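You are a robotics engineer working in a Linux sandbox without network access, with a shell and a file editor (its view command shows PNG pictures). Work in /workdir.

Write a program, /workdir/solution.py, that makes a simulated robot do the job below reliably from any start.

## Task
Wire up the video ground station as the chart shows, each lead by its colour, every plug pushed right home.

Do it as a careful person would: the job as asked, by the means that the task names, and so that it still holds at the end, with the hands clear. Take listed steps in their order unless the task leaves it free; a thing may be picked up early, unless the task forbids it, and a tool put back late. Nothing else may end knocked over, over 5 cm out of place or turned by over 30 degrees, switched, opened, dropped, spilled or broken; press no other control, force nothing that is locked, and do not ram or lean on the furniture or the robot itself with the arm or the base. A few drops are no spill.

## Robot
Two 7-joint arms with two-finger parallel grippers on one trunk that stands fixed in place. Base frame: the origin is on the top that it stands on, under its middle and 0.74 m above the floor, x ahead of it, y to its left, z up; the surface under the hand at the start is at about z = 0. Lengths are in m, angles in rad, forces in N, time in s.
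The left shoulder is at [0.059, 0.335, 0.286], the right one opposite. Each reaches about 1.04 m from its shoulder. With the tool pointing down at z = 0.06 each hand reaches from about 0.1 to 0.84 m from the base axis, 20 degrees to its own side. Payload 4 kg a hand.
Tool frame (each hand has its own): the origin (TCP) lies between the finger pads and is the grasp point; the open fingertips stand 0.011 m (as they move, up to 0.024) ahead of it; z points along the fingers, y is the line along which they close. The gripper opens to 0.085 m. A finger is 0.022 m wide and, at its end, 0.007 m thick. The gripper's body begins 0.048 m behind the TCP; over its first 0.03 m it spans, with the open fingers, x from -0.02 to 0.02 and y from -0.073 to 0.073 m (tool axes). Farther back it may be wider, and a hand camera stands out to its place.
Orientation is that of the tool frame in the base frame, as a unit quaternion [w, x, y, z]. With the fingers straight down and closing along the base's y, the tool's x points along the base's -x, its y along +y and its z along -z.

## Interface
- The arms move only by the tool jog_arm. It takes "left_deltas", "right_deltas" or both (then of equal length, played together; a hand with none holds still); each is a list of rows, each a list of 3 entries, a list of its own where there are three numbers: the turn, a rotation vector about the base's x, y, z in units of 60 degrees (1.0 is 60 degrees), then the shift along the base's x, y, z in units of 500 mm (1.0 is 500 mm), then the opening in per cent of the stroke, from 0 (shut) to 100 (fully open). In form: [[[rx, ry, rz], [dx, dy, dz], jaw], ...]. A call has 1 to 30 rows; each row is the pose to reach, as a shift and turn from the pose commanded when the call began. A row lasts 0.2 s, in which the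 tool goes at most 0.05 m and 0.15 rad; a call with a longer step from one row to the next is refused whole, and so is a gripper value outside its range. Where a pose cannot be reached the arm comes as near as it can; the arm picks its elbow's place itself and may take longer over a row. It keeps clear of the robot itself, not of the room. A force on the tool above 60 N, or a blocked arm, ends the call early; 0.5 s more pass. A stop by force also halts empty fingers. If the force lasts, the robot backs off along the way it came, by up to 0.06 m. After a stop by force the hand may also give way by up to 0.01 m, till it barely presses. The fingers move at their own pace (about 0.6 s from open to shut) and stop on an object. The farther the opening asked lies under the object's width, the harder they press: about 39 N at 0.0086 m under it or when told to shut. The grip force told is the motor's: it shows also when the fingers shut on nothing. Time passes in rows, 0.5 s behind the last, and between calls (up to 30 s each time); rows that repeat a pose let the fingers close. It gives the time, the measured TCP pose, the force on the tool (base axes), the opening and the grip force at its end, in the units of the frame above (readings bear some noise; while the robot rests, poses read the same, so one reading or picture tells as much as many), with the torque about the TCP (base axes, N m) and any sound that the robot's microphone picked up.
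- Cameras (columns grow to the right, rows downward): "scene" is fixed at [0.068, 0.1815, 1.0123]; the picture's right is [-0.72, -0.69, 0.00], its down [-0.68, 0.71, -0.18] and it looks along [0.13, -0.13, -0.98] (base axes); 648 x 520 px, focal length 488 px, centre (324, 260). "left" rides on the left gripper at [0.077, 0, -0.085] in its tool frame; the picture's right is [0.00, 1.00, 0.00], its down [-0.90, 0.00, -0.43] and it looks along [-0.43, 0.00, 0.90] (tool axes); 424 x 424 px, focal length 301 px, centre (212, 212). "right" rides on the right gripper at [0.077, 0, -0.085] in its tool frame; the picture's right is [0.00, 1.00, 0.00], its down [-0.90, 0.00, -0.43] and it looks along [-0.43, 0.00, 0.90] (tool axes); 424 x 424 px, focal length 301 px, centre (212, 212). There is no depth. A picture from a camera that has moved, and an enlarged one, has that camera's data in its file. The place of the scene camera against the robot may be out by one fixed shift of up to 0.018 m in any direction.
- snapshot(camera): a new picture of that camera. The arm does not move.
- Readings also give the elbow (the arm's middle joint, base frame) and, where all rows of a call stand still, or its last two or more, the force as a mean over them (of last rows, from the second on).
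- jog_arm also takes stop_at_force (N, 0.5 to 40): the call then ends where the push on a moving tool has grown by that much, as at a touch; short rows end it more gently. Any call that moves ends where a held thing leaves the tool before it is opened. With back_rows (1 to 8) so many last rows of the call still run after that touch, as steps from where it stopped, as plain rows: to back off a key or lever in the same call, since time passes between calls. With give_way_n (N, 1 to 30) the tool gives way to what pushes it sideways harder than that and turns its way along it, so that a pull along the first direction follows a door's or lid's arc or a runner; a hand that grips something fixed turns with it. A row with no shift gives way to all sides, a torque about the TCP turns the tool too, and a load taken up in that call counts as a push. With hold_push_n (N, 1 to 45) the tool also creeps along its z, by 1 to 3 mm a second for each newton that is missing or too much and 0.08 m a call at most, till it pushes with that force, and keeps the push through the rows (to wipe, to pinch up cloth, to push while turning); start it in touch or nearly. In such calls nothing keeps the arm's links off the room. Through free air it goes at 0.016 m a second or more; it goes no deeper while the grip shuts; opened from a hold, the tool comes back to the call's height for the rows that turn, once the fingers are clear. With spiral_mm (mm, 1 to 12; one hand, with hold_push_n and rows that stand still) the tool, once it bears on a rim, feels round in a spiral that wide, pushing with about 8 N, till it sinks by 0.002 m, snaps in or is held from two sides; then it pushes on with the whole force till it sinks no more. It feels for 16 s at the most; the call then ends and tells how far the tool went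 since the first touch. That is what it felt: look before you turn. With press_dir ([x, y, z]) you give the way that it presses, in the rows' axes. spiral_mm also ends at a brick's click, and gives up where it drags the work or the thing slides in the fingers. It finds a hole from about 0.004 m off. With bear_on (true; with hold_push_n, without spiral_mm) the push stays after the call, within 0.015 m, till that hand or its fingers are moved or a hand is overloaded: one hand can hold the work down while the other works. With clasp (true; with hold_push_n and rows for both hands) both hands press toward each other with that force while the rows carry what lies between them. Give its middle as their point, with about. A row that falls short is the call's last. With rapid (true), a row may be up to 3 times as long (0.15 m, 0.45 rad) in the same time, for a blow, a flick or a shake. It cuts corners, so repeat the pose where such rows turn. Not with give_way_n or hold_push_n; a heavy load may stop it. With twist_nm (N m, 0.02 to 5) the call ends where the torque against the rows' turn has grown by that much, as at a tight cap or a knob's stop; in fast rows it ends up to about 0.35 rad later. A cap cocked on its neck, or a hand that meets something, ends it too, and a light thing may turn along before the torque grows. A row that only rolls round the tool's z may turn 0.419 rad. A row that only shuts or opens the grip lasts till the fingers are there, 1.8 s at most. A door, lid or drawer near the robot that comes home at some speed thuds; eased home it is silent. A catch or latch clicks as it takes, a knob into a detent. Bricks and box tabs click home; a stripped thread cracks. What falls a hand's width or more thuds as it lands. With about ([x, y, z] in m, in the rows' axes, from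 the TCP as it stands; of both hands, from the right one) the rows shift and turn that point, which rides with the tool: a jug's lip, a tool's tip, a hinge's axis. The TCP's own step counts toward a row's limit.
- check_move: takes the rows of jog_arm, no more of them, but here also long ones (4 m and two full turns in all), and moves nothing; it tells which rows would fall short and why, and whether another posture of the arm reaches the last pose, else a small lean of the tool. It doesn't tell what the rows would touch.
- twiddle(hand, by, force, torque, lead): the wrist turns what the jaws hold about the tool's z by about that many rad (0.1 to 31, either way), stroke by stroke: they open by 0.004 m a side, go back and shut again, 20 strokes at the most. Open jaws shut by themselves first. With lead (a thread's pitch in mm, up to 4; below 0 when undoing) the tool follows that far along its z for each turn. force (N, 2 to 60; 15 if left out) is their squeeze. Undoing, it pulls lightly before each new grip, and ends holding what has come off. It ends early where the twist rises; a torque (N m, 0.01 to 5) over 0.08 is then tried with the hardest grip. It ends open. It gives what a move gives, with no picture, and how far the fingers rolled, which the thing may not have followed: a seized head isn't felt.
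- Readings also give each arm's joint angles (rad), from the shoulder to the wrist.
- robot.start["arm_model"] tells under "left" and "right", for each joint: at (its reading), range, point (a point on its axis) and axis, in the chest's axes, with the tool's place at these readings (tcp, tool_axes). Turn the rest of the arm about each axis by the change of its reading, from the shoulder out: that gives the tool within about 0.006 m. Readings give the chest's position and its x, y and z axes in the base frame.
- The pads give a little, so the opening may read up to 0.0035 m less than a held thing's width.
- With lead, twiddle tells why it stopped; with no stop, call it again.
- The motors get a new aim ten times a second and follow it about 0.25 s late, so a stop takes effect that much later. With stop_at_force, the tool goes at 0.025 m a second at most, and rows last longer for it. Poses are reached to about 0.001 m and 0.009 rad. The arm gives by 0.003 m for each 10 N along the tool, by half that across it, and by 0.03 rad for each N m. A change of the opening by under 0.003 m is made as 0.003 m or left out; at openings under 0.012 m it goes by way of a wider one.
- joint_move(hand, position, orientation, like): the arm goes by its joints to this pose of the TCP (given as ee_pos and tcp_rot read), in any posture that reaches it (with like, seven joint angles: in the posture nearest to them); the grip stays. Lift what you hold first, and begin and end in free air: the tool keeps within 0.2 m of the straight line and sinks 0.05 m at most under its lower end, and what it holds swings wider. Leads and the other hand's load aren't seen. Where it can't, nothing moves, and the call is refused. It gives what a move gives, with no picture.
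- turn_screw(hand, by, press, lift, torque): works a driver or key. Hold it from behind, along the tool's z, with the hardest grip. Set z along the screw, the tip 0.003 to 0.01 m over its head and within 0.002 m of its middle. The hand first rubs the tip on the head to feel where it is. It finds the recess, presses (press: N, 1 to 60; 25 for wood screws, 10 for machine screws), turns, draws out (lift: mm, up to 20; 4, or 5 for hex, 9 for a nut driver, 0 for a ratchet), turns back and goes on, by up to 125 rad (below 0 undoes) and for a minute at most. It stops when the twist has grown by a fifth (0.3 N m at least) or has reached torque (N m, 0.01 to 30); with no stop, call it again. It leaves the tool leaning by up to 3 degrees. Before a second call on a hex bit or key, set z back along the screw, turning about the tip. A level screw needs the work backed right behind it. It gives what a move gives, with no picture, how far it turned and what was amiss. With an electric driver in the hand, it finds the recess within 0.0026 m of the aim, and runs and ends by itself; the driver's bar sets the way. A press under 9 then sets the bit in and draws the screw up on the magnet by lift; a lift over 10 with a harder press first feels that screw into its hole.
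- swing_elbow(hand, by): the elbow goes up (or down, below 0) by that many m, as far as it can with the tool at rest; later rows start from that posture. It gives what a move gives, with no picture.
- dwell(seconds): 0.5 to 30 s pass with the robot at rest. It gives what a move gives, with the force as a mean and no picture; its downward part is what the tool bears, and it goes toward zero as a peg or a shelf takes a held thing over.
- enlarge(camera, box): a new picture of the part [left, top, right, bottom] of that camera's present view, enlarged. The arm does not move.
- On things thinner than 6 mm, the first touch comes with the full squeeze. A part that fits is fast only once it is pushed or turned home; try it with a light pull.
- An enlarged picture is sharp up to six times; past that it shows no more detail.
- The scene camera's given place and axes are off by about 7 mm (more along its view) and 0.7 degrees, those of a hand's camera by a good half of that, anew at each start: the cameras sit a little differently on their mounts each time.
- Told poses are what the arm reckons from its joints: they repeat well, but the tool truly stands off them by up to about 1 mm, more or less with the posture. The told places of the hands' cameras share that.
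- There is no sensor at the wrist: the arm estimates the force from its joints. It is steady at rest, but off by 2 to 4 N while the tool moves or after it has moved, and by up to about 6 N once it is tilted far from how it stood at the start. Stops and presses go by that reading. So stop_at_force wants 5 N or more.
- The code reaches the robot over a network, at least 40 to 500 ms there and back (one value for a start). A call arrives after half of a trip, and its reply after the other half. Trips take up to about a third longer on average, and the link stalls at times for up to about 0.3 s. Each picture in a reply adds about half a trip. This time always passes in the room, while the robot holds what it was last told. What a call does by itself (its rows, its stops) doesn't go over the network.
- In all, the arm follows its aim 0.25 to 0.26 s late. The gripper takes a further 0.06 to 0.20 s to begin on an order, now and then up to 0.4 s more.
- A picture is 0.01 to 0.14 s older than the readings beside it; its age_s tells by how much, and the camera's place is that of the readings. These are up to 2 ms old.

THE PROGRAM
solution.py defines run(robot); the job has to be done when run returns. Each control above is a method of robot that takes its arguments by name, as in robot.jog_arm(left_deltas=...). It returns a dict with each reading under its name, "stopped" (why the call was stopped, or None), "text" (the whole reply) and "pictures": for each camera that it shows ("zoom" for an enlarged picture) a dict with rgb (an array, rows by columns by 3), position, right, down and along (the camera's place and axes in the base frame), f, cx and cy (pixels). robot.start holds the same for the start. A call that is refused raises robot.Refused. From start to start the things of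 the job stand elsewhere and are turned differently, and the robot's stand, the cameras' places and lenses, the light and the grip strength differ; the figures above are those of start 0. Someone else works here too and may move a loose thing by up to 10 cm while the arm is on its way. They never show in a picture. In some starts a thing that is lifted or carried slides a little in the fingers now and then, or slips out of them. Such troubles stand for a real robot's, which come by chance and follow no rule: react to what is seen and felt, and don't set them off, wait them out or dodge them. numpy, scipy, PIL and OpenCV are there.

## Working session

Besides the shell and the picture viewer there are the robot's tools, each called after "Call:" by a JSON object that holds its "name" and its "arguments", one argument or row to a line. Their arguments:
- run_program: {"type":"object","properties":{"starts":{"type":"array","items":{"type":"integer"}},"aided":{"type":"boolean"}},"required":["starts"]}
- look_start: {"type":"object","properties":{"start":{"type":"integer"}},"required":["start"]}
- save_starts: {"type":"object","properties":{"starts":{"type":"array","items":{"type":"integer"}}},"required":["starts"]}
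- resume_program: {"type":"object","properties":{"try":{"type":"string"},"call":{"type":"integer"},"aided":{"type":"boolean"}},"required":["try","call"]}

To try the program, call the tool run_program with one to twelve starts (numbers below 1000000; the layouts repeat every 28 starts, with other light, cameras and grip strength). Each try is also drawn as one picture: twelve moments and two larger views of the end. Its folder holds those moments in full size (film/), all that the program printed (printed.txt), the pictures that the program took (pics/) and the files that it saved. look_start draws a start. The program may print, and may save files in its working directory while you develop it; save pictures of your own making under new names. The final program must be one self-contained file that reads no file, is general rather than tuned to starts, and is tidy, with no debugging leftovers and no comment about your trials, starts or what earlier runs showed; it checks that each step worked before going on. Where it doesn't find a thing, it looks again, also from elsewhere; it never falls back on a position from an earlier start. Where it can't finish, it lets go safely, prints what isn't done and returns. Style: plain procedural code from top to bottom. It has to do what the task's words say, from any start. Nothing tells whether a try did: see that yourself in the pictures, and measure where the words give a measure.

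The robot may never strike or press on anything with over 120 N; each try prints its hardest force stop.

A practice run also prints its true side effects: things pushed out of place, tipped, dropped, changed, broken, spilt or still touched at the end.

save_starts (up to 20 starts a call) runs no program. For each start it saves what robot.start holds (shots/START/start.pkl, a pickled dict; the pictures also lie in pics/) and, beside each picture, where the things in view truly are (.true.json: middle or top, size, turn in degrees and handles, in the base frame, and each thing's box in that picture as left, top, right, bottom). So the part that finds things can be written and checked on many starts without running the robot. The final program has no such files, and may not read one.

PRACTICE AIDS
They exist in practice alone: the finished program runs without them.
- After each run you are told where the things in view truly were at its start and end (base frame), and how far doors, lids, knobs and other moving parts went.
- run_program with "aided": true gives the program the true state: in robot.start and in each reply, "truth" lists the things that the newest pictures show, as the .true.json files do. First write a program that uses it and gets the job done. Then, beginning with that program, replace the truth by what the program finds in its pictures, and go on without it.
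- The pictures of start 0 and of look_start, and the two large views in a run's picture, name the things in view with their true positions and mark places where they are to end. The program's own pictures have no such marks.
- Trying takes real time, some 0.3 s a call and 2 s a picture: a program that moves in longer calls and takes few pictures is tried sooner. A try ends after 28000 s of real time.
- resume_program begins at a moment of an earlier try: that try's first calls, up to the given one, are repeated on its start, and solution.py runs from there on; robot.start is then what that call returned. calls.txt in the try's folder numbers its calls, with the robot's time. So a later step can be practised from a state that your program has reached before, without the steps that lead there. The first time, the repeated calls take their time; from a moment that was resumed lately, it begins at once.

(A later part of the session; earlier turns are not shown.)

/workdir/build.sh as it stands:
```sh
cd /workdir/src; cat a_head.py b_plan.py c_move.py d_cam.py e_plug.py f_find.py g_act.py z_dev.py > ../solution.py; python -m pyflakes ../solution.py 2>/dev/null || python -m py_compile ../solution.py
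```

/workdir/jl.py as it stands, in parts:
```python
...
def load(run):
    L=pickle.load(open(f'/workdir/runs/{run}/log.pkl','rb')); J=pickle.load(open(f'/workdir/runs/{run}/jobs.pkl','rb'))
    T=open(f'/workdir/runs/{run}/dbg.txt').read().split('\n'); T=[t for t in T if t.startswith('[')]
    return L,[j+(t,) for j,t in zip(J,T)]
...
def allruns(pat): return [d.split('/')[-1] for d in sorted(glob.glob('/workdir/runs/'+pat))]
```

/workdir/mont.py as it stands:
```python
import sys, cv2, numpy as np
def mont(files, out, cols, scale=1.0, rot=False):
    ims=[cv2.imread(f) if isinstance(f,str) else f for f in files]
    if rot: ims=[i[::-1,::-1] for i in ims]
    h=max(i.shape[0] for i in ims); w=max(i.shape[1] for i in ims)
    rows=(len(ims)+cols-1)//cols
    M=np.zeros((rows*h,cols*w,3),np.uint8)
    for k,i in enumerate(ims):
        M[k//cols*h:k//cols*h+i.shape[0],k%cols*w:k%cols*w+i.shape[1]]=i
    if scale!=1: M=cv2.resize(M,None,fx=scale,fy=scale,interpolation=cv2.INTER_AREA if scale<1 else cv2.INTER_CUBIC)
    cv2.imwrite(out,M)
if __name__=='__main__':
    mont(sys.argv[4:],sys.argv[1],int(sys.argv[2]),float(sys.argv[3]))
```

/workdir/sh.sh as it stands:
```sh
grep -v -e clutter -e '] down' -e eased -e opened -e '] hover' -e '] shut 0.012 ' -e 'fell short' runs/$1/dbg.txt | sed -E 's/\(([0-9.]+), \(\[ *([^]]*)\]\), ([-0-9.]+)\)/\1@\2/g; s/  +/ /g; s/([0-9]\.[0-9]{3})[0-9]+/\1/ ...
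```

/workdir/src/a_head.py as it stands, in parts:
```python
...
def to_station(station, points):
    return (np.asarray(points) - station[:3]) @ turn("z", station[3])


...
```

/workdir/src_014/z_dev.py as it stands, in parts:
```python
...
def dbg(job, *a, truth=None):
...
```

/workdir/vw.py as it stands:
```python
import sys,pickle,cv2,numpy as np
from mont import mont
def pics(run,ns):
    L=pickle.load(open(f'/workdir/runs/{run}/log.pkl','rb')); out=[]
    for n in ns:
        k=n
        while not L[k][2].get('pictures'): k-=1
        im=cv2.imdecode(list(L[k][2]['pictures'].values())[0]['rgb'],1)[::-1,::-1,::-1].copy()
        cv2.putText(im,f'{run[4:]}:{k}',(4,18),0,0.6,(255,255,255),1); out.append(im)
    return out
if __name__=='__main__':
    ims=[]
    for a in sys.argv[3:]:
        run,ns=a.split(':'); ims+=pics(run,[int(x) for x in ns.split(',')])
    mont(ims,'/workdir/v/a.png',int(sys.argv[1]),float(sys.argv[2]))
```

View /workdir/v/a.png

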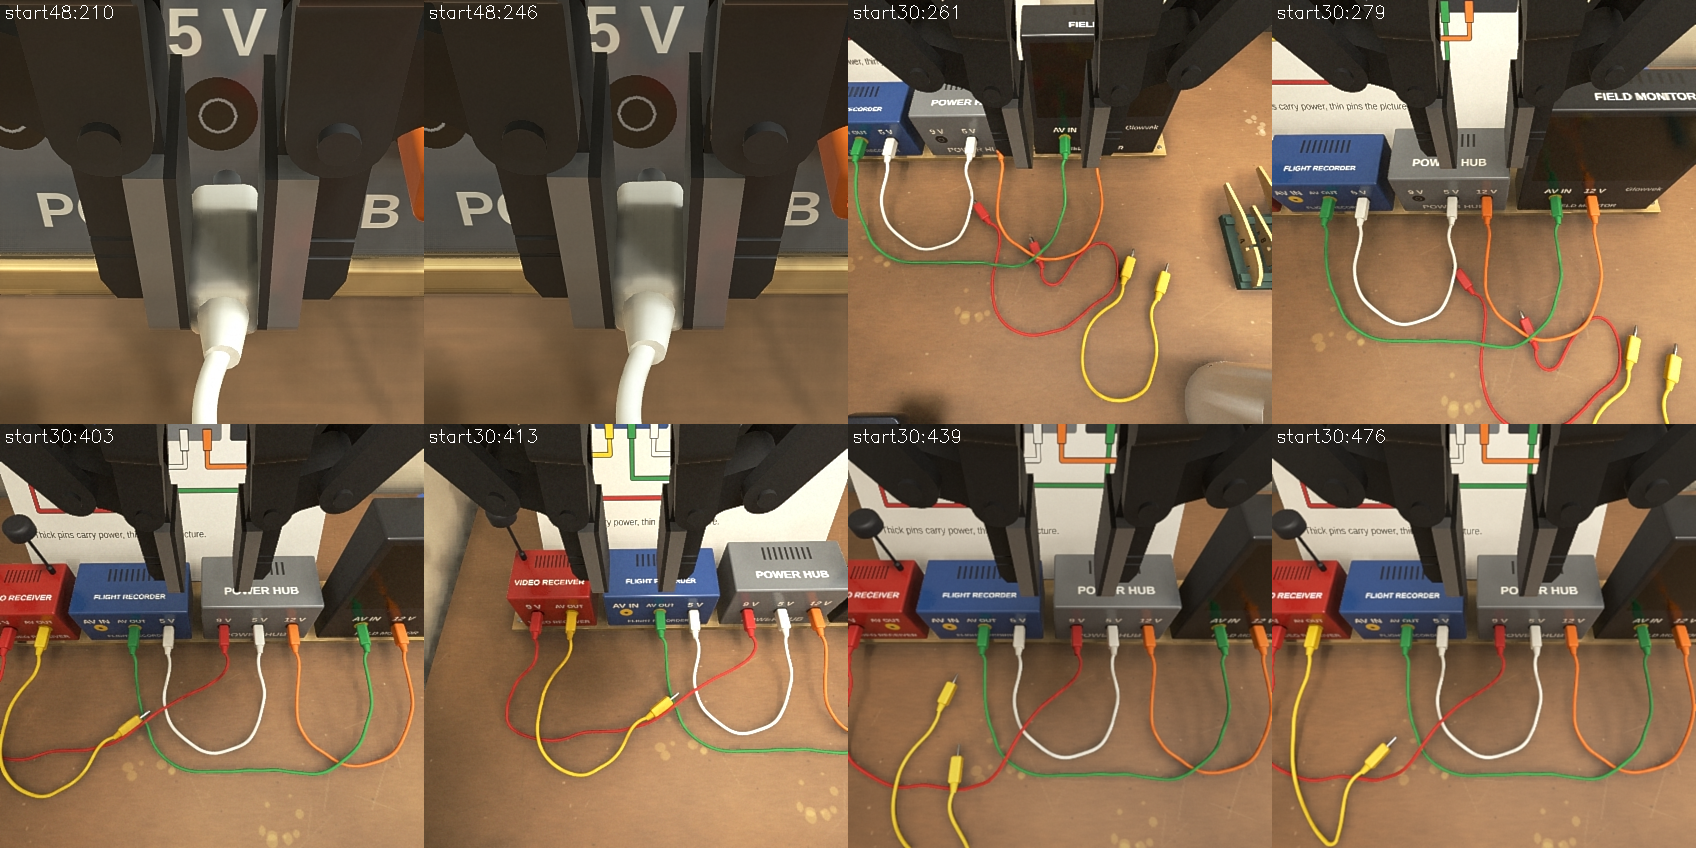

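```bash
cd /workdir && python vw.py 4 1.0 015_start48:289,381,589 015_start32:244,366 015_start34:291 015_start37:212 015_start50:242; cat > lu.py <<'EOF'
import re,glob,numpy as np
n=0
for f in sorted(glob.glob('runs/01[2345]_*/dbg.txt')):
    L=open(f).read().split('\n'); col=''
    for i,l in enumerate(L):
        if 'plug_in' in l: col=l.split()[2]+l.split()[3]
        if 'line_up' in l:
            v=[float(x) for x in re.findall(r'-?\d+\.?\d*(?:e-?\d+)?',l)]
            if len(v)<15: continue
            n+=1
            c,share,sx,sy,sz,nod,score,oy,oz,ex,ey,ez,yaw,pitch,tilt=v[:15]
            P=[]
            for m in L[i+1:]:
                if '] push' in m: P.append(m.split()[2]+m.split()[3][0])
                elif 'plug_in' in m or 'search' in m: break
            if abs(sz)>1.6 or abs(nod)>5 or abs(ez)>2 or abs(tilt-90+(-pitch))>5 or len(P)>1 or share<0.6:
                print(f[5:-8].replace('start',''),int(c),col,share,'dz',round(sz,1),'nod',nod,'| errz',ez,'tilt',int(tilt-90),P)
print(n)
EOF
python lu.py
```

```text
012_0 48 green3 0.7 dz 0.1 nod 0.147 | errz 0.6 tilt -90 ['0.0-']
012_0 73 green8 0.75 dz -0.3 nod 0.125 | errz 1.2 tilt -90 ['0.0-']
012_0 116 red0 0.76 dz -0.2 nod 0.146 | errz 0.5 tilt -89 ['0.0-']
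012_0 144 red5 0.88 dz 0.7 nod -0.073 | errz -0.9 tilt -90 ['0.00']
012_0 187 orange7 0.85 dz 0.2 nod -0.147 | errz 0.2 tilt -89 ['0.0-']
012_0 322 white4 0.73 dz -0.1 nod 0.123 | errz 0.1 tilt -90 ['0.0-']
012_0 494 yellow2 0.87 dz 0.3 nod 0.049 | errz 0.5 tilt -90 ['0.0-']
012_0 622 orange9 0.58 dz -0.0 nod 0.184 | errz -2.6 tilt -90 ['0.01']
012_0 743 yellow1 0.79 dz 0.5 nod -0.163 | errz -1.1 tilt -89 ['0.00']
012_17 48 green3 0.84 dz -0.3 nod -0.037 | errz 0.7 tilt -90 ['0.00']
012_17 193 red0 0.93 dz -0.2 nod -0.044 | errz 1.1 tilt -90 ['0.0-']
012_17 215 red5 0.87 dz 0.3 nod -0.114 | errz -2.1 tilt -90 ['0.01']
012_17 299 orange9 0.79 dz -0.2 nod -0.014 | errz 0.4 tilt 88 ['0.0-']
012_17 321 orange7 0.77 dz 0.1 nod -0.02 | errz -1.4 tilt 90 ['0.0-']
012_17 371 white4 0.71 dz -0.5 nod -0.034 | errz 1.1 tilt -89 ['0.0-']
012_17 393 white6 0.7 dz 0.5 nod 0.049 | errz -3.3 tilt -90 ['0.01']
012_17 461 yellow1 0.97 dz -0.5 nod -0.253 | errz 0.1 tilt -90 ['0.01']
012_17 484 yellow1 0.81 dz -0.1 nod -0.156 | errz -0.4 tilt -91 ['0.01']
012_17 507 yellow1 0.81 dz -0.1 nod -0.12 | errz 0.3 tilt -91 ['0.01']
012_17 536 yellow2 0.93 dz 0.2 nod -0.373 | errz -0.4 tilt -88 ['0.01']
012_17 621 green8 0.69 dz -0.8 nod 0.092 | errz -0.4 tilt -112 ['0.0-']
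012_17 678 yellow1 0.92 dz -0.6 nod -0.213 | errz -0.8 tilt -90 ['0.01']
012_17 701 yellow1 0.98 dz -0.3 nod -0.183 | errz 1.5 tilt -89 ['0.0-']
012_3 44 green8 0.8 dz 0.1 nod 0.192 | errz 2.0 tilt -90 ['0.0-']
012_3 66 green3 0.75 dz -0.3 nod 0.342 | errz -1.0 tilt -90 ['0.00']
012_3 89 red0 0.86 dz 0.1 nod 0.018 | errz -1.4 tilt -89 ['0.00']
012_3 111 red5 0.73 dz 0.5 nod 0.047 | errz -1.6 tilt -90 ['0.09']
012_3 134 red5 0.85 dz -0.2 nod 0.113 | errz -0.5 tilt -90 ['0.00']
012_3 158 orange9 0.87 dz -0.2 nod -0.007 | errz -0.9 tilt -90 ['0.00']
012_3 180 orange7 0.74 dz 0.2 nod 0.378 | errz -0.5 tilt -91 ['0.00']
012_3 208 white6 0.81 dz -0.0 nod 0.046 | errz -0.4 tilt -90 ['0.0-']
012_3 233 white4 0.76 dz -0.3 nod 0.134 | errz -1.5 tilt -90 ['0.00']
012_3 263 yellow1 0.9 dz -0.1 nod 0.149 | errz -0.1 tilt -90 ['0.0-']
012_3 303 yellow2 0.92 dz -0.1 nod 0.266 | errz -2.3 tilt -90 ['0.01']
012_7 49 green3 0.71 dz -0.1 nod -0.125 | errz -1.4 tilt -90 ['0.0-']
012_7 144 red0 0.83 dz -0.5 nod -0.189 | errz -1.2 tilt -90 ['0.0-']
012_7 166 red5 0.93 dz 0.2 nod -0.146 | errz -2.2 tilt -90 ['0.00']
012_7 191 orange9 0.82 dz 0.3 nod -0.217 | errz -1.1 tilt -89 ['0.0-']
012_7 213 orange7 0.87 dz 0.0 nod -0.07 | errz 0.4 tilt -90 ['0.0-']
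012_7 241 white6 0.68 dz -0.2 nod 0.028 | errz -0.5 tilt -90 ['0.0-']
012_7 281 white4 0.75 dz -0.1 nod -0.165 | errz -1.0 tilt -90 ['0.0-']
012_7 333 yellow1 0.84 dz -0.3 nod -0.198 | errz -0.9 tilt -89 ['0.0-']
012_7 370 yellow2 0.91 dz 0.1 nod -0.156 | errz -3.2 tilt -90 ['0.01']
012_7 446 green8 0.76 dz 0.4 nod -0.139 | errz 0.8 tilt -90 ['0.0-']
013_0 169 red0 0.77 dz -0.2 nod 5.6 | errz -0.7 tilt 0 ['-0.1s']
013_0 353 yellow1 0.84 dz 0.7 nod 0.1 | errz -0.5 tilt 1 ['0.1s', '-8.4N', '-8.3N']
013_10 181 red0 0.91 dz 0.3 nod 5.1 | errz -0.8 tilt 0 ['-1.6s']
013_13 86 orange9 0.49 dz -0.2 nod 4.5 | errz -0.6 tilt 1 ['-1.8s']
013_13 260 red5 0.92 dz 2.0 nod 18.3 | errz -5.4 tilt 22 ['7.0N', '6.9N', '6.5N', '-7.4N']
013_13 490 yellow2 0.9 dz -0.2 nod 3.1 | errz -0.4 tilt 2 ['-1.3s', '-7.5N', '-7.5N', '-7.4N']
013_17 206 red0 0.9 dz 0.4 nod 1.0 | errz -0.7 tilt 0 ['-0.5s', '-6.6N']
013_17 347 green8 0.77 dz 0.9 nod -1.5 | errz -0.1 tilt -1 ['12.7N', '0.2s']
013_17 384 yellow1 0.94 dz -0.9 nod 7.1 | errz 0.6 tilt 4 ['0.6s']
013_24 139 white4 0.59 dz -0.7 nod -0.3 | errz -0.1 tilt 0 ['-0.7s']
013_24 273 red0 0.73 dz -1.9 nod -0.3 | errz 2.3 tilt 3 ['0.6s']
013_4 542 yellow2 0.68 dz -0.1 nod 1.3 | errz 0.8 tilt -3 ['12.9N', '-0.9s']
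013_7 275 yellow1 0.93 dz 0.4 nod 5.1 | errz -0.6 tilt 1 ['-0.6s']
014_0 300 red0 0.72 dz 1.3 nod 9.0 | errz -1.2 tilt 1 ['2.6N', '6.3N', '-1.8s']
015_30 80 orange9 0.81 dz 0.5 nod 3.1 | errz -2.2 tilt 1 ['-2.4s']
015_32 193 white6 0.7 dz 0.2 nod 0.6 | errz -2.5 tilt 0 ['-1.8s']
015_34 147 green3 0.73 dz 1.0 nod -1.0 | errz 0.3 tilt -1 ['12.6N', '0.3s']
015_34 188 white6 0.76 dz -0.3 nod 4.5 | errz 0.9 tilt 7 ['-0.8s']
015_37 115 orange7 0.98 dz -0.4 nod 8.3 | errz 0.2 tilt 2 ['0.1s']
015_37 241 white4 0.55 dz -0.5 nod 6.8 | errz -1.5 tilt 0 ['4.0N', '-0.1s']
015_40 133 orange7 0.93 dz 0.7 nod 10.2 | errz -1.9 tilt 3 ['-0.8s']
015_40 352 red0 0.86 dz 0.5 nod 5.6 | errz -0.3 tilt 1 ['8.7N', '0.9s']
015_41 276 red0 0.9 dz 0.3 nod 5.1 | errz -0.6 tilt 1 ['0.3s']
015_42 198 white4 0.51 dz -1.6 nod 3.5 | errz 0.9 tilt 6 ['2.1N', '3.3N', '0.9N']
015_42 261 red0 0.88 dz 0.5 nod 3.9 | errz -2.3 tilt 1 ['-1.6s']
015_42 298 yellow1 0.96 dz -0.4 nod 10.8 | errz -0.6 tilt 7 ['0.3s']
015_42 325 yellow2 0.97 dz 0.8 nod 3.3 | errz -1.5 tilt 1 ['-0.4s', '-0.3s']
015_48 99 orange9 0.61 dz -0.2 nod -6.7 | errz 0.3 tilt 0 ['-0.8s']
015_48 210 white6 0.63 dz 3.1 nod 10.9 | errz 0.9 tilt 0 ['6.4N', '6.4N', '6.4N']
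015_48 246 white6 0.59 dz 3.6 nod 7.4 | errz -1.5 tilt -2 ['5.1N', '5.3N', '4.8N', '5.6N']
015_48 566 yellow1 0.95 dz -0.1 nod 6.7 | errz 0.1 tilt 4 ['-1.1s']
015_48 627 yellow1 0.88 dz 0.1 nod 2.3 | errz -2.6 tilt 1 ['-1.3s']
015_50 417 yellow1 0.96 dz -0.5 nod 6.4 | errz 1.0 tilt 0 ['12.0N', '6.0N', '4.9N', '7.7N', '-0.2s']
015_50 455 yellow2 0.96 dz -2.5 nod 2.4 | errz 4.8 tilt 1 ['14.5N', '1.3s']
015_53 91 orange9 0.75 dz -2.0 nod -3.4 | errz -0.1 tilt 3 ['-0.8s']
015_53 412 yellow1 0.93 dz -0.5 nod 5.2 | errz -0.3 tilt 3 ['-0.3s']
015_54 121 orange7 0.56 dz 0.2 nod -8.3 | errz 0.2 tilt 0 ['-0.7s']
015_54 424 yellow1 0.88 dz -0.3 nod 4.7 | errz 0.6 tilt 0 ['14.7N', '6.8N', '0.8s']
289
```

View /workdir/v/a.png

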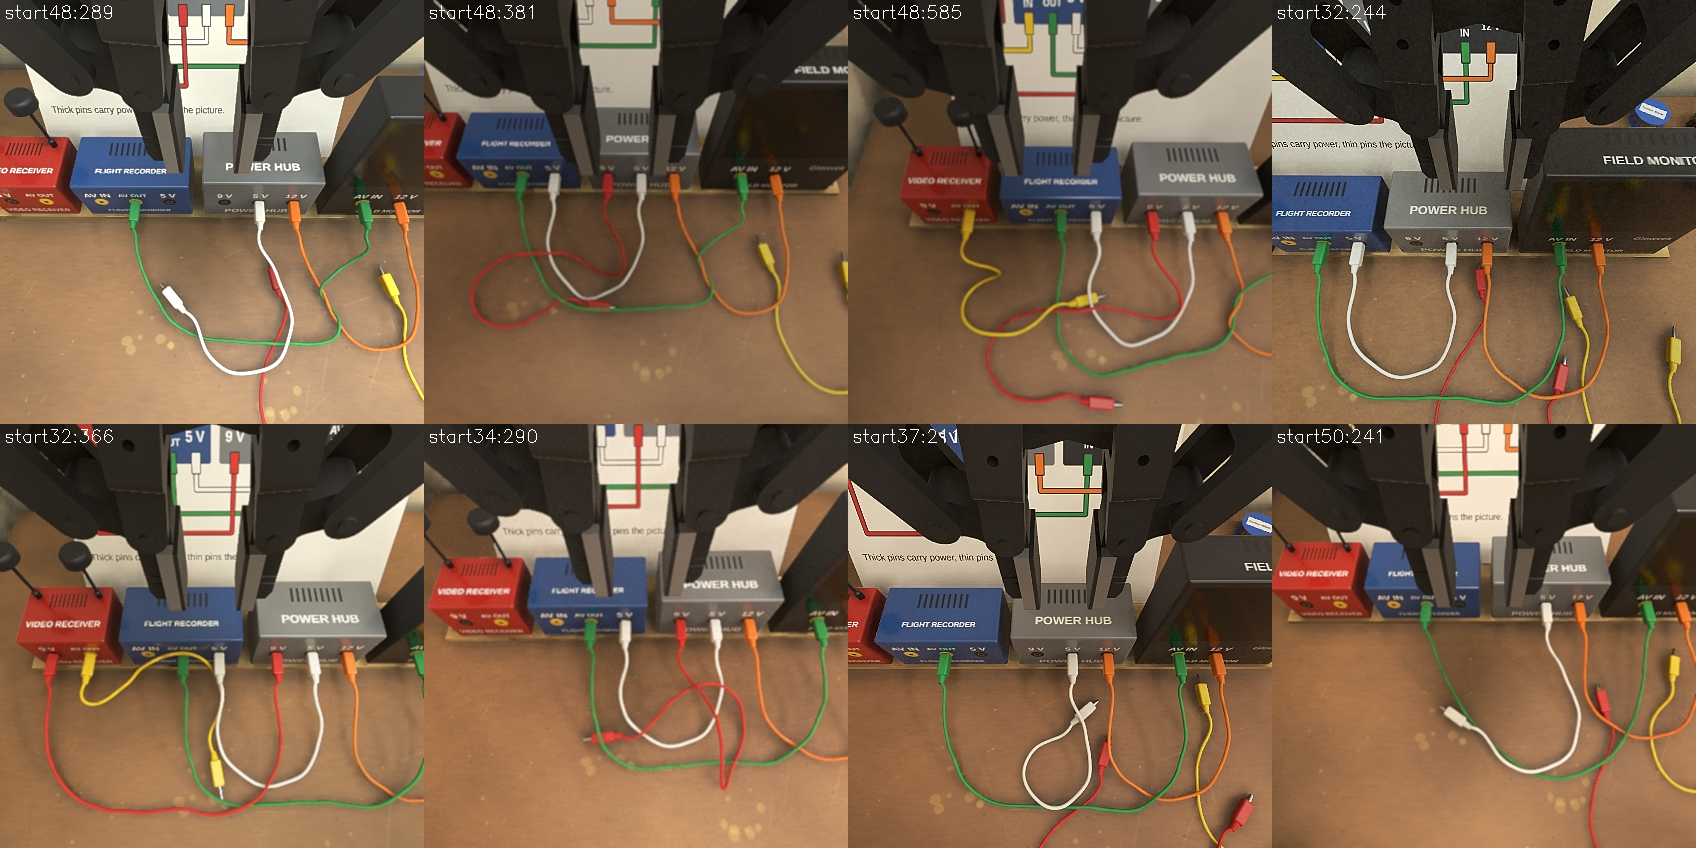

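```bash
cd /workdir && cat calls.py; for s in 32 34 37; do bash sh.sh 015_start$s | grep -A3 'plug_in.* 600' | cut -c1-150 | grep -v push; done; python calls.py 015_start32 left 338 350
```

```text
import sys,pickle,numpy as np
L=pickle.load(open(f'/workdir/runs/{sys.argv[1]}/log.pkl','rb')); h=sys.argv[2]
for i in range(int(sys.argv[3]),int(sys.argv[4])+1):
    n,kw,r=L[i]; d=kw.get(h+'_deltas')
    if h+'_ee_pos' not in r: print(i,n); continue
    print(i,n[:5],d and (len(d),np.round(np.array(d[-1][1])*500).tolist(),d[-1][2]),r[h+'_ee_pos'],r[h+'_wrist_force'],r[h+'_width'],np.round(r[h+'_joint angles'],2).tolist(),r.get('heard') or '',(r['stopped'] or '')[:60])
[182] plug_in white 6 600 ('right', (0.2, -0.004, 0.001), 0.415, 0.0) [-0.116 0.048 0. ] (([0.385, 0.585, 0.145, 0.145]), 0.155)
[189] shut 0.012 [ 0.5 -0.084 0.885 1.64 2.726 -1.234] [-0.7 0.7 2.4]
[193] line_up 0.7 [0.233 0.091 0.24 ] 0.6 0.69 [-0.298 -0.599] ERR [ 1. -0.3 -2.5] yaw -0.2 pitch 0.3 (tilt 90)
--
[274] plug_in red 5 600 ('right', (0.2, -0.004, 0.001), -1.128, 0.0) [-0.116 0.201 0. ] (([0.592, 0.218, 0.211, 0.635]), 0.177)
[281] shut 0.012 [-0.123 -0.016 -0.33 1.873 -3.381 3.329] [1.1 0.1 0.5]
[286] line_up 0.91 [0.3 0.01 0.316] 1.6 0.68 [-0.313 -0.894] ERR [-1.7 -0.5 -1.2] yaw -0.5 pitch -0.1 (tilt 89)
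--
[338] plug_in yellow 1 600 ('left', (0.2, -0.004, 0.001), -0.296, 0.5) [-0.116 0.162 0. ] (([0.373, 0.715, 0.167, 0.38 ]), 0.212)
[343] shut 0.012 [-0.413 0.178 0.109 -5.253 1.392 0.48 ] [0.4 2.5 0. ]
[347] line_up 0.89 [-0.096 -0.6 -0.108] -1.7 0.96 [-0.29 -0.526] ERR [-1.5 -0.9 -0.2] yaw -0.0 pitch -0.0 (tilt 90)
--
[485] plug_in white 6 600 ('right', (0.2, -0.004, 0.004), -3.352, 0.0) [-0.122 -0.009 0. ] (([ 0.393, -0.453, 0.364, -0.23 ]), 0.155)
[492] shut 0.012 [ 0.385 0.01 -0.143 -0.503 -7.638 -4.849] [-0.9 0.3 0.8]
[496] line_up 0.71 [0.061 0.162 0.065] 0.0 0.68 [-0.29 -0.599] ERR [-0.9 -0.4 -0.2] yaw 179.6 pitch 0.0 (tilt 90)
[177] plug_in white 6 600 ('right', (0.2, -0.004, 0.001), 0.327, 0.0) [-0.116 0.048 0. ] (([ 0.389, 0.442, 0.299, -0.213]), 0.169)
[188] line_up 0.76 [-0.234 -0.85 -0.27 ] 4.5 0.83 [-0.002 0.316] ERR [ 1. -0.1 0.9] yaw 0.0 pitch 0.0 (tilt 97)
[198] search white (-0.12, 0.03) [0.94@-0.155, 0.036, 0.61@-0.047, -0.042, 0.54@-0.161, 0.009, 0.53@
--
[242] plug_in red 5 600 ('left', (0.2, -0.004, 0.001), -0.473, 0.0) [-0.116 0.201 0. ] (([0.518, 0.509, 0.449, 0.143]), 0.985)
[252] line_up 0.88 [-0.095 -0.654 -0.121] 3.5 0.71 [-0. -0.] ERR [1.6 0.1 0.2] yaw 0.0 pitch -0.3 (tilt 93)
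[262] search red (-0.12, 0.03) [0.79@-0.134, 0.109, 0.59@-0.072, -0.01 , 0.58@-0.134, 0.08 , 0.55@-0
--
[361] plug_in yellow 1 600 ('left', (0.08, -0.004, 0.001), 0.571, 0.0) [-0.155 0.18 0. ] (([0.376, 0.824, 0.16 , 0.436]), 0.227)
[372] line_up 0.83 [-0.097 -0.688 -0.1 ] 3.3 0.96 [ 0.001 -0.301] ERR [ 1.8 0. -0.8] yaw 0.1 pitch -0.4 (tilt 93)
[382] search yellow (-0.12, 0.03) [0.99@-0.15 , 0.173, 0.79@-0.053, 0.267, 0.78@-0.074, 0.287, 0.66@
[184] plug_in white 6 600 ('right', (0.2, -0.004, 0.001), -0.242, 0.0) [-0.116 0.048 0. ] (([0.384, 0.47 , 0.152, 0.112]), 0.178)
[193] line_up 0.75 [0.476 0.115 0.501] 0.1 0.68 [ 0.313 -0.601] ERR [-0.4 0. -0.8] yaw 0.0 pitch -0.3 (tilt 90)
[201] search white (-0.12, 0.03) [0.85@-0.06 , -0.048, 0.44@-0.128, -0.051, 0.43@-0.081, -0.03 ]
--
[274] plug_in red 5 600 ('left', (0.2, -0.004, 0.001), -0.746, 0.0) [-0.116 0.201 0. ] (([ 0.504, -0.369, 0.2 , 0.443]), 1.033)
[284] line_up 0.95 [0.494 0.261 0.546] 4.3 0.79 [-0.004 -0.298] ERR [ 0.3 -0. -1.6] yaw -0.2 pitch -0.1 (tilt 91)
[292] search red (-0.12, 0.03) [0.99@-0.117, 0.228, 0.62@-0.128, 0.201, 0.58@-0.05 , 0.012, 0.54@-0.
--
[336] plug_in yellow 1 600 ('left', (0.08, -0.004, 0.001), -0.522, 0.5) [-0.116 0.162 0. ] (([0.376, 0.6 , 0.175, 0.5 ]), 0.200)
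[345] line_up 0.98 [-1.094 0.879 -0.967] 1.9 0.95 [ 0.27 -0.132] ERR [ 0.6 -0.4 0.6] yaw -0.2 pitch 0.1 (tilt 91)
[355] search yellow (-0.12, 0.03) [1.0@-0.146, 0.096, 0.75@-0.122, 0.229, 0.75@-0.159, 0.24 , 0.73@-
338 joint None [0.2574, -0.1735, 0.1493] [0.7, 2.1, 1.7] 0.0209 [1.02, 0.67, -0.46, 1.53, 0.56, 0.97, 1.74]  
339 jog_a (4, [-2.0, -113.0, -74.0], 25) [0.2556, -0.2867, 0.0763] [0.3, 2.3, 0.4] 0.0209 [1.16, 0.99, -0.41, 1.13, 0.61, 1.06, 1.76]  
340 enlarge
341 jog_a (2, [4.0, -1.0, -28.0], 25) [0.2599, -0.2877, 0.048] [0.0, 1.7, 0.6] 0.0209 [1.15, 1.03, -0.4, 1.14, 0.62, 1.0, 1.74]  
342 jog_a (3, [4.0, -1.0, -21.0], 25) [0.2641, -0.2887, 0.0267] [0.6, 2.3, 0.2] 0.0209 [1.15, 1.06, -0.39, 1.14, 0.64, 0.97, 1.74]  
343 jog_a (1, [0.0, 0.0, 0.0], 0) [0.2638, -0.2889, 0.0268] [0.4, 2.5, 0.0] 0.0121 [1.16, 1.06, -0.39, 1.14, 0.64, 0.97, 1.74]  
344 jog_a (26, [54.0, 78.0, 348.0], 0) [0.3189, -0.211, 0.3759] [-0.2, 1.9, 0.2] 0.0121 [0.98, 0.47, -0.46, 1.15, 0.49, 1.25, 1.71]  
345 jog_a (26, [-37.0, 405.0, -90.0], 0) [0.2814, 0.1938, 0.2843] [0.0, 2.0, 1.0] 0.0121 [0.55, 0.2, -0.28, 1.81, 0.23, 1.52, 1.57]  
346 jog_a (22, [54.0, 34.0, -218.0], 0) [0.3359, 0.2275, 0.0664] [-0.6, 2.2, 2.6] 0.0121 [0.72, 0.61, -0.18, 2.24, 0.87, 0.78, 1.53]  
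347 enlarge
348 jog_a (1, [11.0, 0.0, -1.0], 0) [0.3469, 0.2283, 0.0649] [-0.5, 1.0, 2.4] 0.0121 [0.71, 0.62, -0.17, 2.23, 0.9, 0.78, 1.54]  
349 jog_a (1, [-0.0, -0.0, 1.0], 0) [0.3471, 0.2283, 0.0661] [-0.2, 0.9, 1.8] 0.0121 [0.7, 0.61, -0.17, 2.24, 0.9, 0.78, 1.54]  
350 jog_a (18, [35.0, -0.0, -0.0], 0) [0.3661, 0.2276, 0.066] [-1.9, 3.0, 0.2] 0.0121 [0.66, 0.63, -0.18, 2.18, 0.88, 0.8, 1.61] snap stopped in row 18 (left hand): the force on the tool changed
```

```bash
cd /workdir && cat > mkprobe.py <<'EOF'
import pickle,sys
run,hand,col,a,b=sys.argv[1:6]; a,b=int(a),int(b)
L=pickle.load(open(f'runs/{run}/log.pkl','rb'))
calls=[L[i][1][hand+'_deltas'] for i in range(a,b+1)]
open('solution.py','w').write(f'''
import numpy as np
from scipy.spatial.transform import Rotation as R
np.set_printoptions(precision=3,suppress=True,linewidth=200)
calls={calls!r}
def show(robot,tag,r):
    s=robot.snapshot(camera='scene')
    print(tag,np.array(r['{hand}_ee_pos']).round(3),[(t['centre'],t.get('tilt'),t.get('yaw')) for t in s.get('truth',[]) if '{col}' in t['name'] and 'plug' in t['name']][:3])
def run(robot):
    for c,rows in enumerate(calls):
        base=[[0,0,0],[0,0,0]]
        step=26 if c==0 else 4
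        for i in range(0,len(rows),step):
            part=rows[i:i+step]
            d=[[((R.from_rotvec(np.array(x[0])*np.pi/3)*R.from_rotvec(np.array(base[0])*np.pi/3).inv()).as_rotvec()/(np.pi/3)).tolist(),(np.array(x[1])-base[1]).tolist(),x[2]] for x in part]
            r=robot.jog_arm({hand}_deltas=d); base=part[-1]
            show(robot,(c,i),r)
            if c==0:
                for k in range(5): show(robot,'hang',r)
                robot.dwell(seconds=5)
                for k in range(4): show(robot,'hang5',r)
''')
EOF
python mkprobe.py 015_start32 left yellow 344 346; sed -n 340,347p runs/015_start32/calls.txt | cut -c1-120
```

```text
340 571.1 s enlarge
341 572.1 s jog_arm
342 573.5 s jog_arm
343 574.5 s jog_arm
344 580.2 s jog_arm
345 586.0 s jog_arm
346 590.9 s jog_arm
347 591.0 s enlarge
```

Call:
{"name": "resume_program", "arguments": {
  "try": "015_start32",
  "call": 343,
  "aided": true
}}

```text
start 32: the program ran to its end; ended at 605 s after 38 calls; force stops 0; side effects: gs yellow lead b is still touched; picture: runs/016_start32/film.png
truly, at the start (base frame, m): white power lead middle [0.214, 0.332, 0.003]; white power plug middle [0.287, 0.392, 0.006], turned -66.0 degrees; white power plug middle [0.307, 0.346, 0.006], turned -66.0 degrees; green video lead middle [0.144, 0.142, 0.002]; green video plug middle [0.261, 0.182, 0.006], turned -83.0 degrees; green video plug middle [0.267, 0.132, 0.006], turned -83.0 degrees; orange power lead middle [0.223, -0.059, 0.004]; orange power plug middle [0.285, 0.019, 0.006], turned -55.0 degrees; orange power plug middle [0.315, -0.012, 0.006], turned -46.0 degrees; red power lead middle [0.24, -0.098, 0.002]; red power plug middle [0.356, -0.065, 0.006], turned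 -85.0 degrees; red power plug middle [0.359, -0.114, 0.006], turned -86.0 degrees; yellow video lead middle [0.239, -0.157, 0.005]; yellow video plug middle [0.336, -0.165, 0.006], turned -108.0 degrees; yellow video plug middle [0.317, -0.211, 0.006], turned -110.0 degrees; wiring chart middle [0.586, 0.06, 0.133], turned -90.0 degrees
truly, at the end (base frame, m): white power lead middle [0.291, 0.024, 0.024]; white power plug middle [0.376, 0.082, 0.048], turned -90.0 degrees; white power plug middle [0.376, -0.03, 0.048], turned -89.0 degrees; green video lead middle [0.264, -0.018, 0.017]; green video plug middle [0.378, -0.16, 0.048], turned -90.0 degrees; orange power lead middle [0.281, -0.139, 0.024]; orange power plug middle [0.376, -0.073, 0.048], turned -90.0 degrees; orange power plug middle [0.376, -0.205, 0.048], turned -90.0 degrees; red power lead middle [0.263, 0.142, 0.018]; red power plug middle [0.376, 0.282, 0.048], turned -90.0 degrees; red power plug middle [0.376, 0.013, 0.048], turned -90.0 degrees; yellow video lead middle [0.234, 0.181, 0.058]; yellow video plug middle [0.261, 0.101, 0.014], turned 36.0 degrees; wiring chart middle [0.586, 0.06, 0.133], turned -90.0 degrees
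(0, 0) [ 0.318 -0.211  0.376] [([0.245, -0.291, 0.06], 19, 93.0), ([0.334, -0.216, 0.357], 98, -93.0)]
hang [ 0.318 -0.211  0.376] [([0.246, -0.286, 0.059], 17, 92.0), ([0.334, -0.216, 0.357], 98, -93.0)]
hang [ 0.318 -0.211  0.376] [([0.247, -0.282, 0.058], 17, 91.0), ([0.334, -0.216, 0.357], 98, -93.0)]
hang [ 0.318 -0.211  0.376] [([0.248, -0.279, 0.057], 16, 91.0), ([0.334, -0.216, 0.357], 98, -93.0)]
hang [ 0.318 -0.211  0.376] [([0.249, -0.276, 0.056], 15, 91.0), ([0.334, -0.216, 0.357], 98, -93.0)]
hang [ 0.318 -0.211  0.376] [([0.25, -0.273, 0.055], 14, 90.0), ([0.334, -0.216, 0.357], 98, -93.0)]
hang5 [ 0.318 -0.211  0.376] [([0.267, -0.22, 0.049], 4, 81.0), ([0.334, -0.216, 0.357], 98, -93.0)]
hang5 [ 0.318 -0.211  0.376] [([0.267, -0.22, 0.049], 4, 81.0), ([0.334, -0.216, 0.357], 98, -93.0)]
hang5 [ 0.318 -0.211  0.376] [([0.267, -0.22, 0.049], 4, 81.0), ([0.334, -0.216, 0.357], 98, -93.0)]
hang5 [ 0.318 -0.211  0.376] [([0.267, -0.22, 0.049], 4, 81.0), ([0.334, -0.216, 0.357], 98, -93.0)]
(1, 0) [ 0.322 -0.131  0.375] [([0.27, -0.191, 0.052], 13, 102.0), ([0.337, -0.131, 0.355], 96, -84.0)]
(1, 4) [ 0.327 -0.052  0.374] [([0.272, -0.129, 0.055], 14, 120.0), ([0.341, -0.048, 0.354], 94, -76.0)]
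(1, 8) [0.33  0.028 0.374] [([0.275, -0.058, 0.058], 15, 136.0), ([0.342, 0.036, 0.354], 92, -67.0)]
(1, 12) [0.334 0.107 0.374] [([0.278, 0.014, 0.06], 15, 152.0), ([0.343, 0.119, 0.354], 90, -58.0)]
(1, 16) [0.338 0.187 0.373] [([0.282, 0.091, 0.061], 13, 166.0), ([0.342, 0.201, 0.354], 88, -49.0)]
(1, 20) [0.309 0.19  0.311] [([0.275, 0.108, 0.024], 23, 102.0), ([0.314, 0.204, 0.292], 88, -50.0)]
(1, 24) [0.281 0.193 0.284] [([0.266, 0.106, 0.022], 36, 35.0), ([0.285, 0.207, 0.265], 88, -50.0)]
(2, 0) [0.245 0.217 0.234] [([0.261, 0.101, 0.014], 59, 36.0), ([0.249, 0.231, 0.214], 88, -49.0)]
(2, 4) [0.238 0.255 0.186] [([0.261, 0.101, 0.014], 59, 36.0), ([0.242, 0.269, 0.166], 88, -49.0)]
(2, 8) [0.259 0.27  0.141] [([0.261, 0.101, 0.014], 59, 36.0), ([0.264, 0.284, 0.122], 88, -55.0)]
(2, 12) [0.282 0.246 0.114] [([0.261, 0.101, 0.014], 59, 35.0), ([0.292, 0.258, 0.096], 89, -75.0)]
(2, 16) [0.312 0.228 0.084] [([0.261, 0.101, 0.014], 59, 36.0), ([0.324, 0.238, 0.066], 90, -90.0)]
(2, 20) [0.336 0.228 0.066] [([0.261, 0.101, 0.014], 60, 36.0), ([0.348, 0.238, 0.048], 90, -90.0)]
```

```bash
cd /workdir && bash build.sh; cat > stg.py <<'EOF'
from jl import *
import re
for run in allruns(sys.argv[1]):
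    L,J=load(run); st=[j for j in J if j[1]=='shift'][0][2]['station']
    for col in ('red',):
        j=[j for j in J if j[1]=='shift' and col in j[-1] and 'False' not in j[-1]][0]
        p=np.array([float(x) for x in re.findall(r'-?\d\.\d*',j[-1].split('([')[-1])]); o=[]; last=p
        end=[k[0] for k in J if k[0]>j[0] and k[1] in('plug_in','shift') and ' '+col in k[-1]][0]
        for n in range(j[0]+8,end):
            T=[to_station(st,t['centre'])[:2] for t in L[n][2].get('truth') or [] if col in t['name'] and 'plug' in t['name']] if L[n][2].get('pictures') else []
            if T:
                q=min(T,key=lambda t:np.linalg.norm(t-last))
                if 0.006<np.linalg.norm(q-last)<0.07: o.append('%d:(%d,%d)'%(n,*(1000*q))); last=q
        print(run[4:],st[:2].round(2),(1000*p).round(),*o,'|',' '.join('%s%d'%(k[-1].split()[2][0],k[0]) for k in J if k[1]=='plug_in' and k[0]<=end and 'False None' not in k[-1]))
EOF
python stg.py '015_*'
```

```text
start29 [0.44 0.  ] [-197. -204.] | o74 o98 g123 g150 w181 w207 r244
start30 [ 0.39 -0.  ] [-173. -174.] 65:(-161,-120) 102:(-152,-119) | o72 o95 g122 g145 w204 w230
start32 [ 0.39 -0.  ] [-186. -153.] 74:(-176,-152) 98:(-159,-162) 112:(-153,-161) 120:(-142,-155) | o81 o105 g130 g154 w182 w208
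start34 [0.44 0.05] [-216. -237.] 57:(-207,-237) | o66 o90 g115 g140 w177 w208 r242
start37 [0.39 0.05] [-173. -219.] | o83 o108 g134 g158 w184 w232 r274
start40 [0.44 0.05] [-213. -162.] 71:(-207,-164) 92:(-205,-172) | o85 o126 g152 g176 w239 w264 r313
start41 [ 0.39 -0.  ] [-209. -225.] | o57 o79 g105 g129 w160 w186 r219
start42 [0.44 0.1 ] [-180. -180.] 57:(-172,-180) | o66 o88 g110 g133 w162 w189 r225
start48 [ 0.39 -0.  ] [-173. -237.] | o92 o117 g142 g168 w200 w237 w273 w321 r353
start50 [0.39 0.1 ] [-202. -270.] 58:(-208,-269) | o75 o99 g122 g144 w211 g269 w293 r339
start53 [0.44 0.1 ] [-209. -270.] | o82 o106 g130 g158 w263 w289 r325
start54 [0.34 0.05] [-189. -225.] 84:(-179,-225) | o91 o114 g141 g165 w232 w259 r296
```

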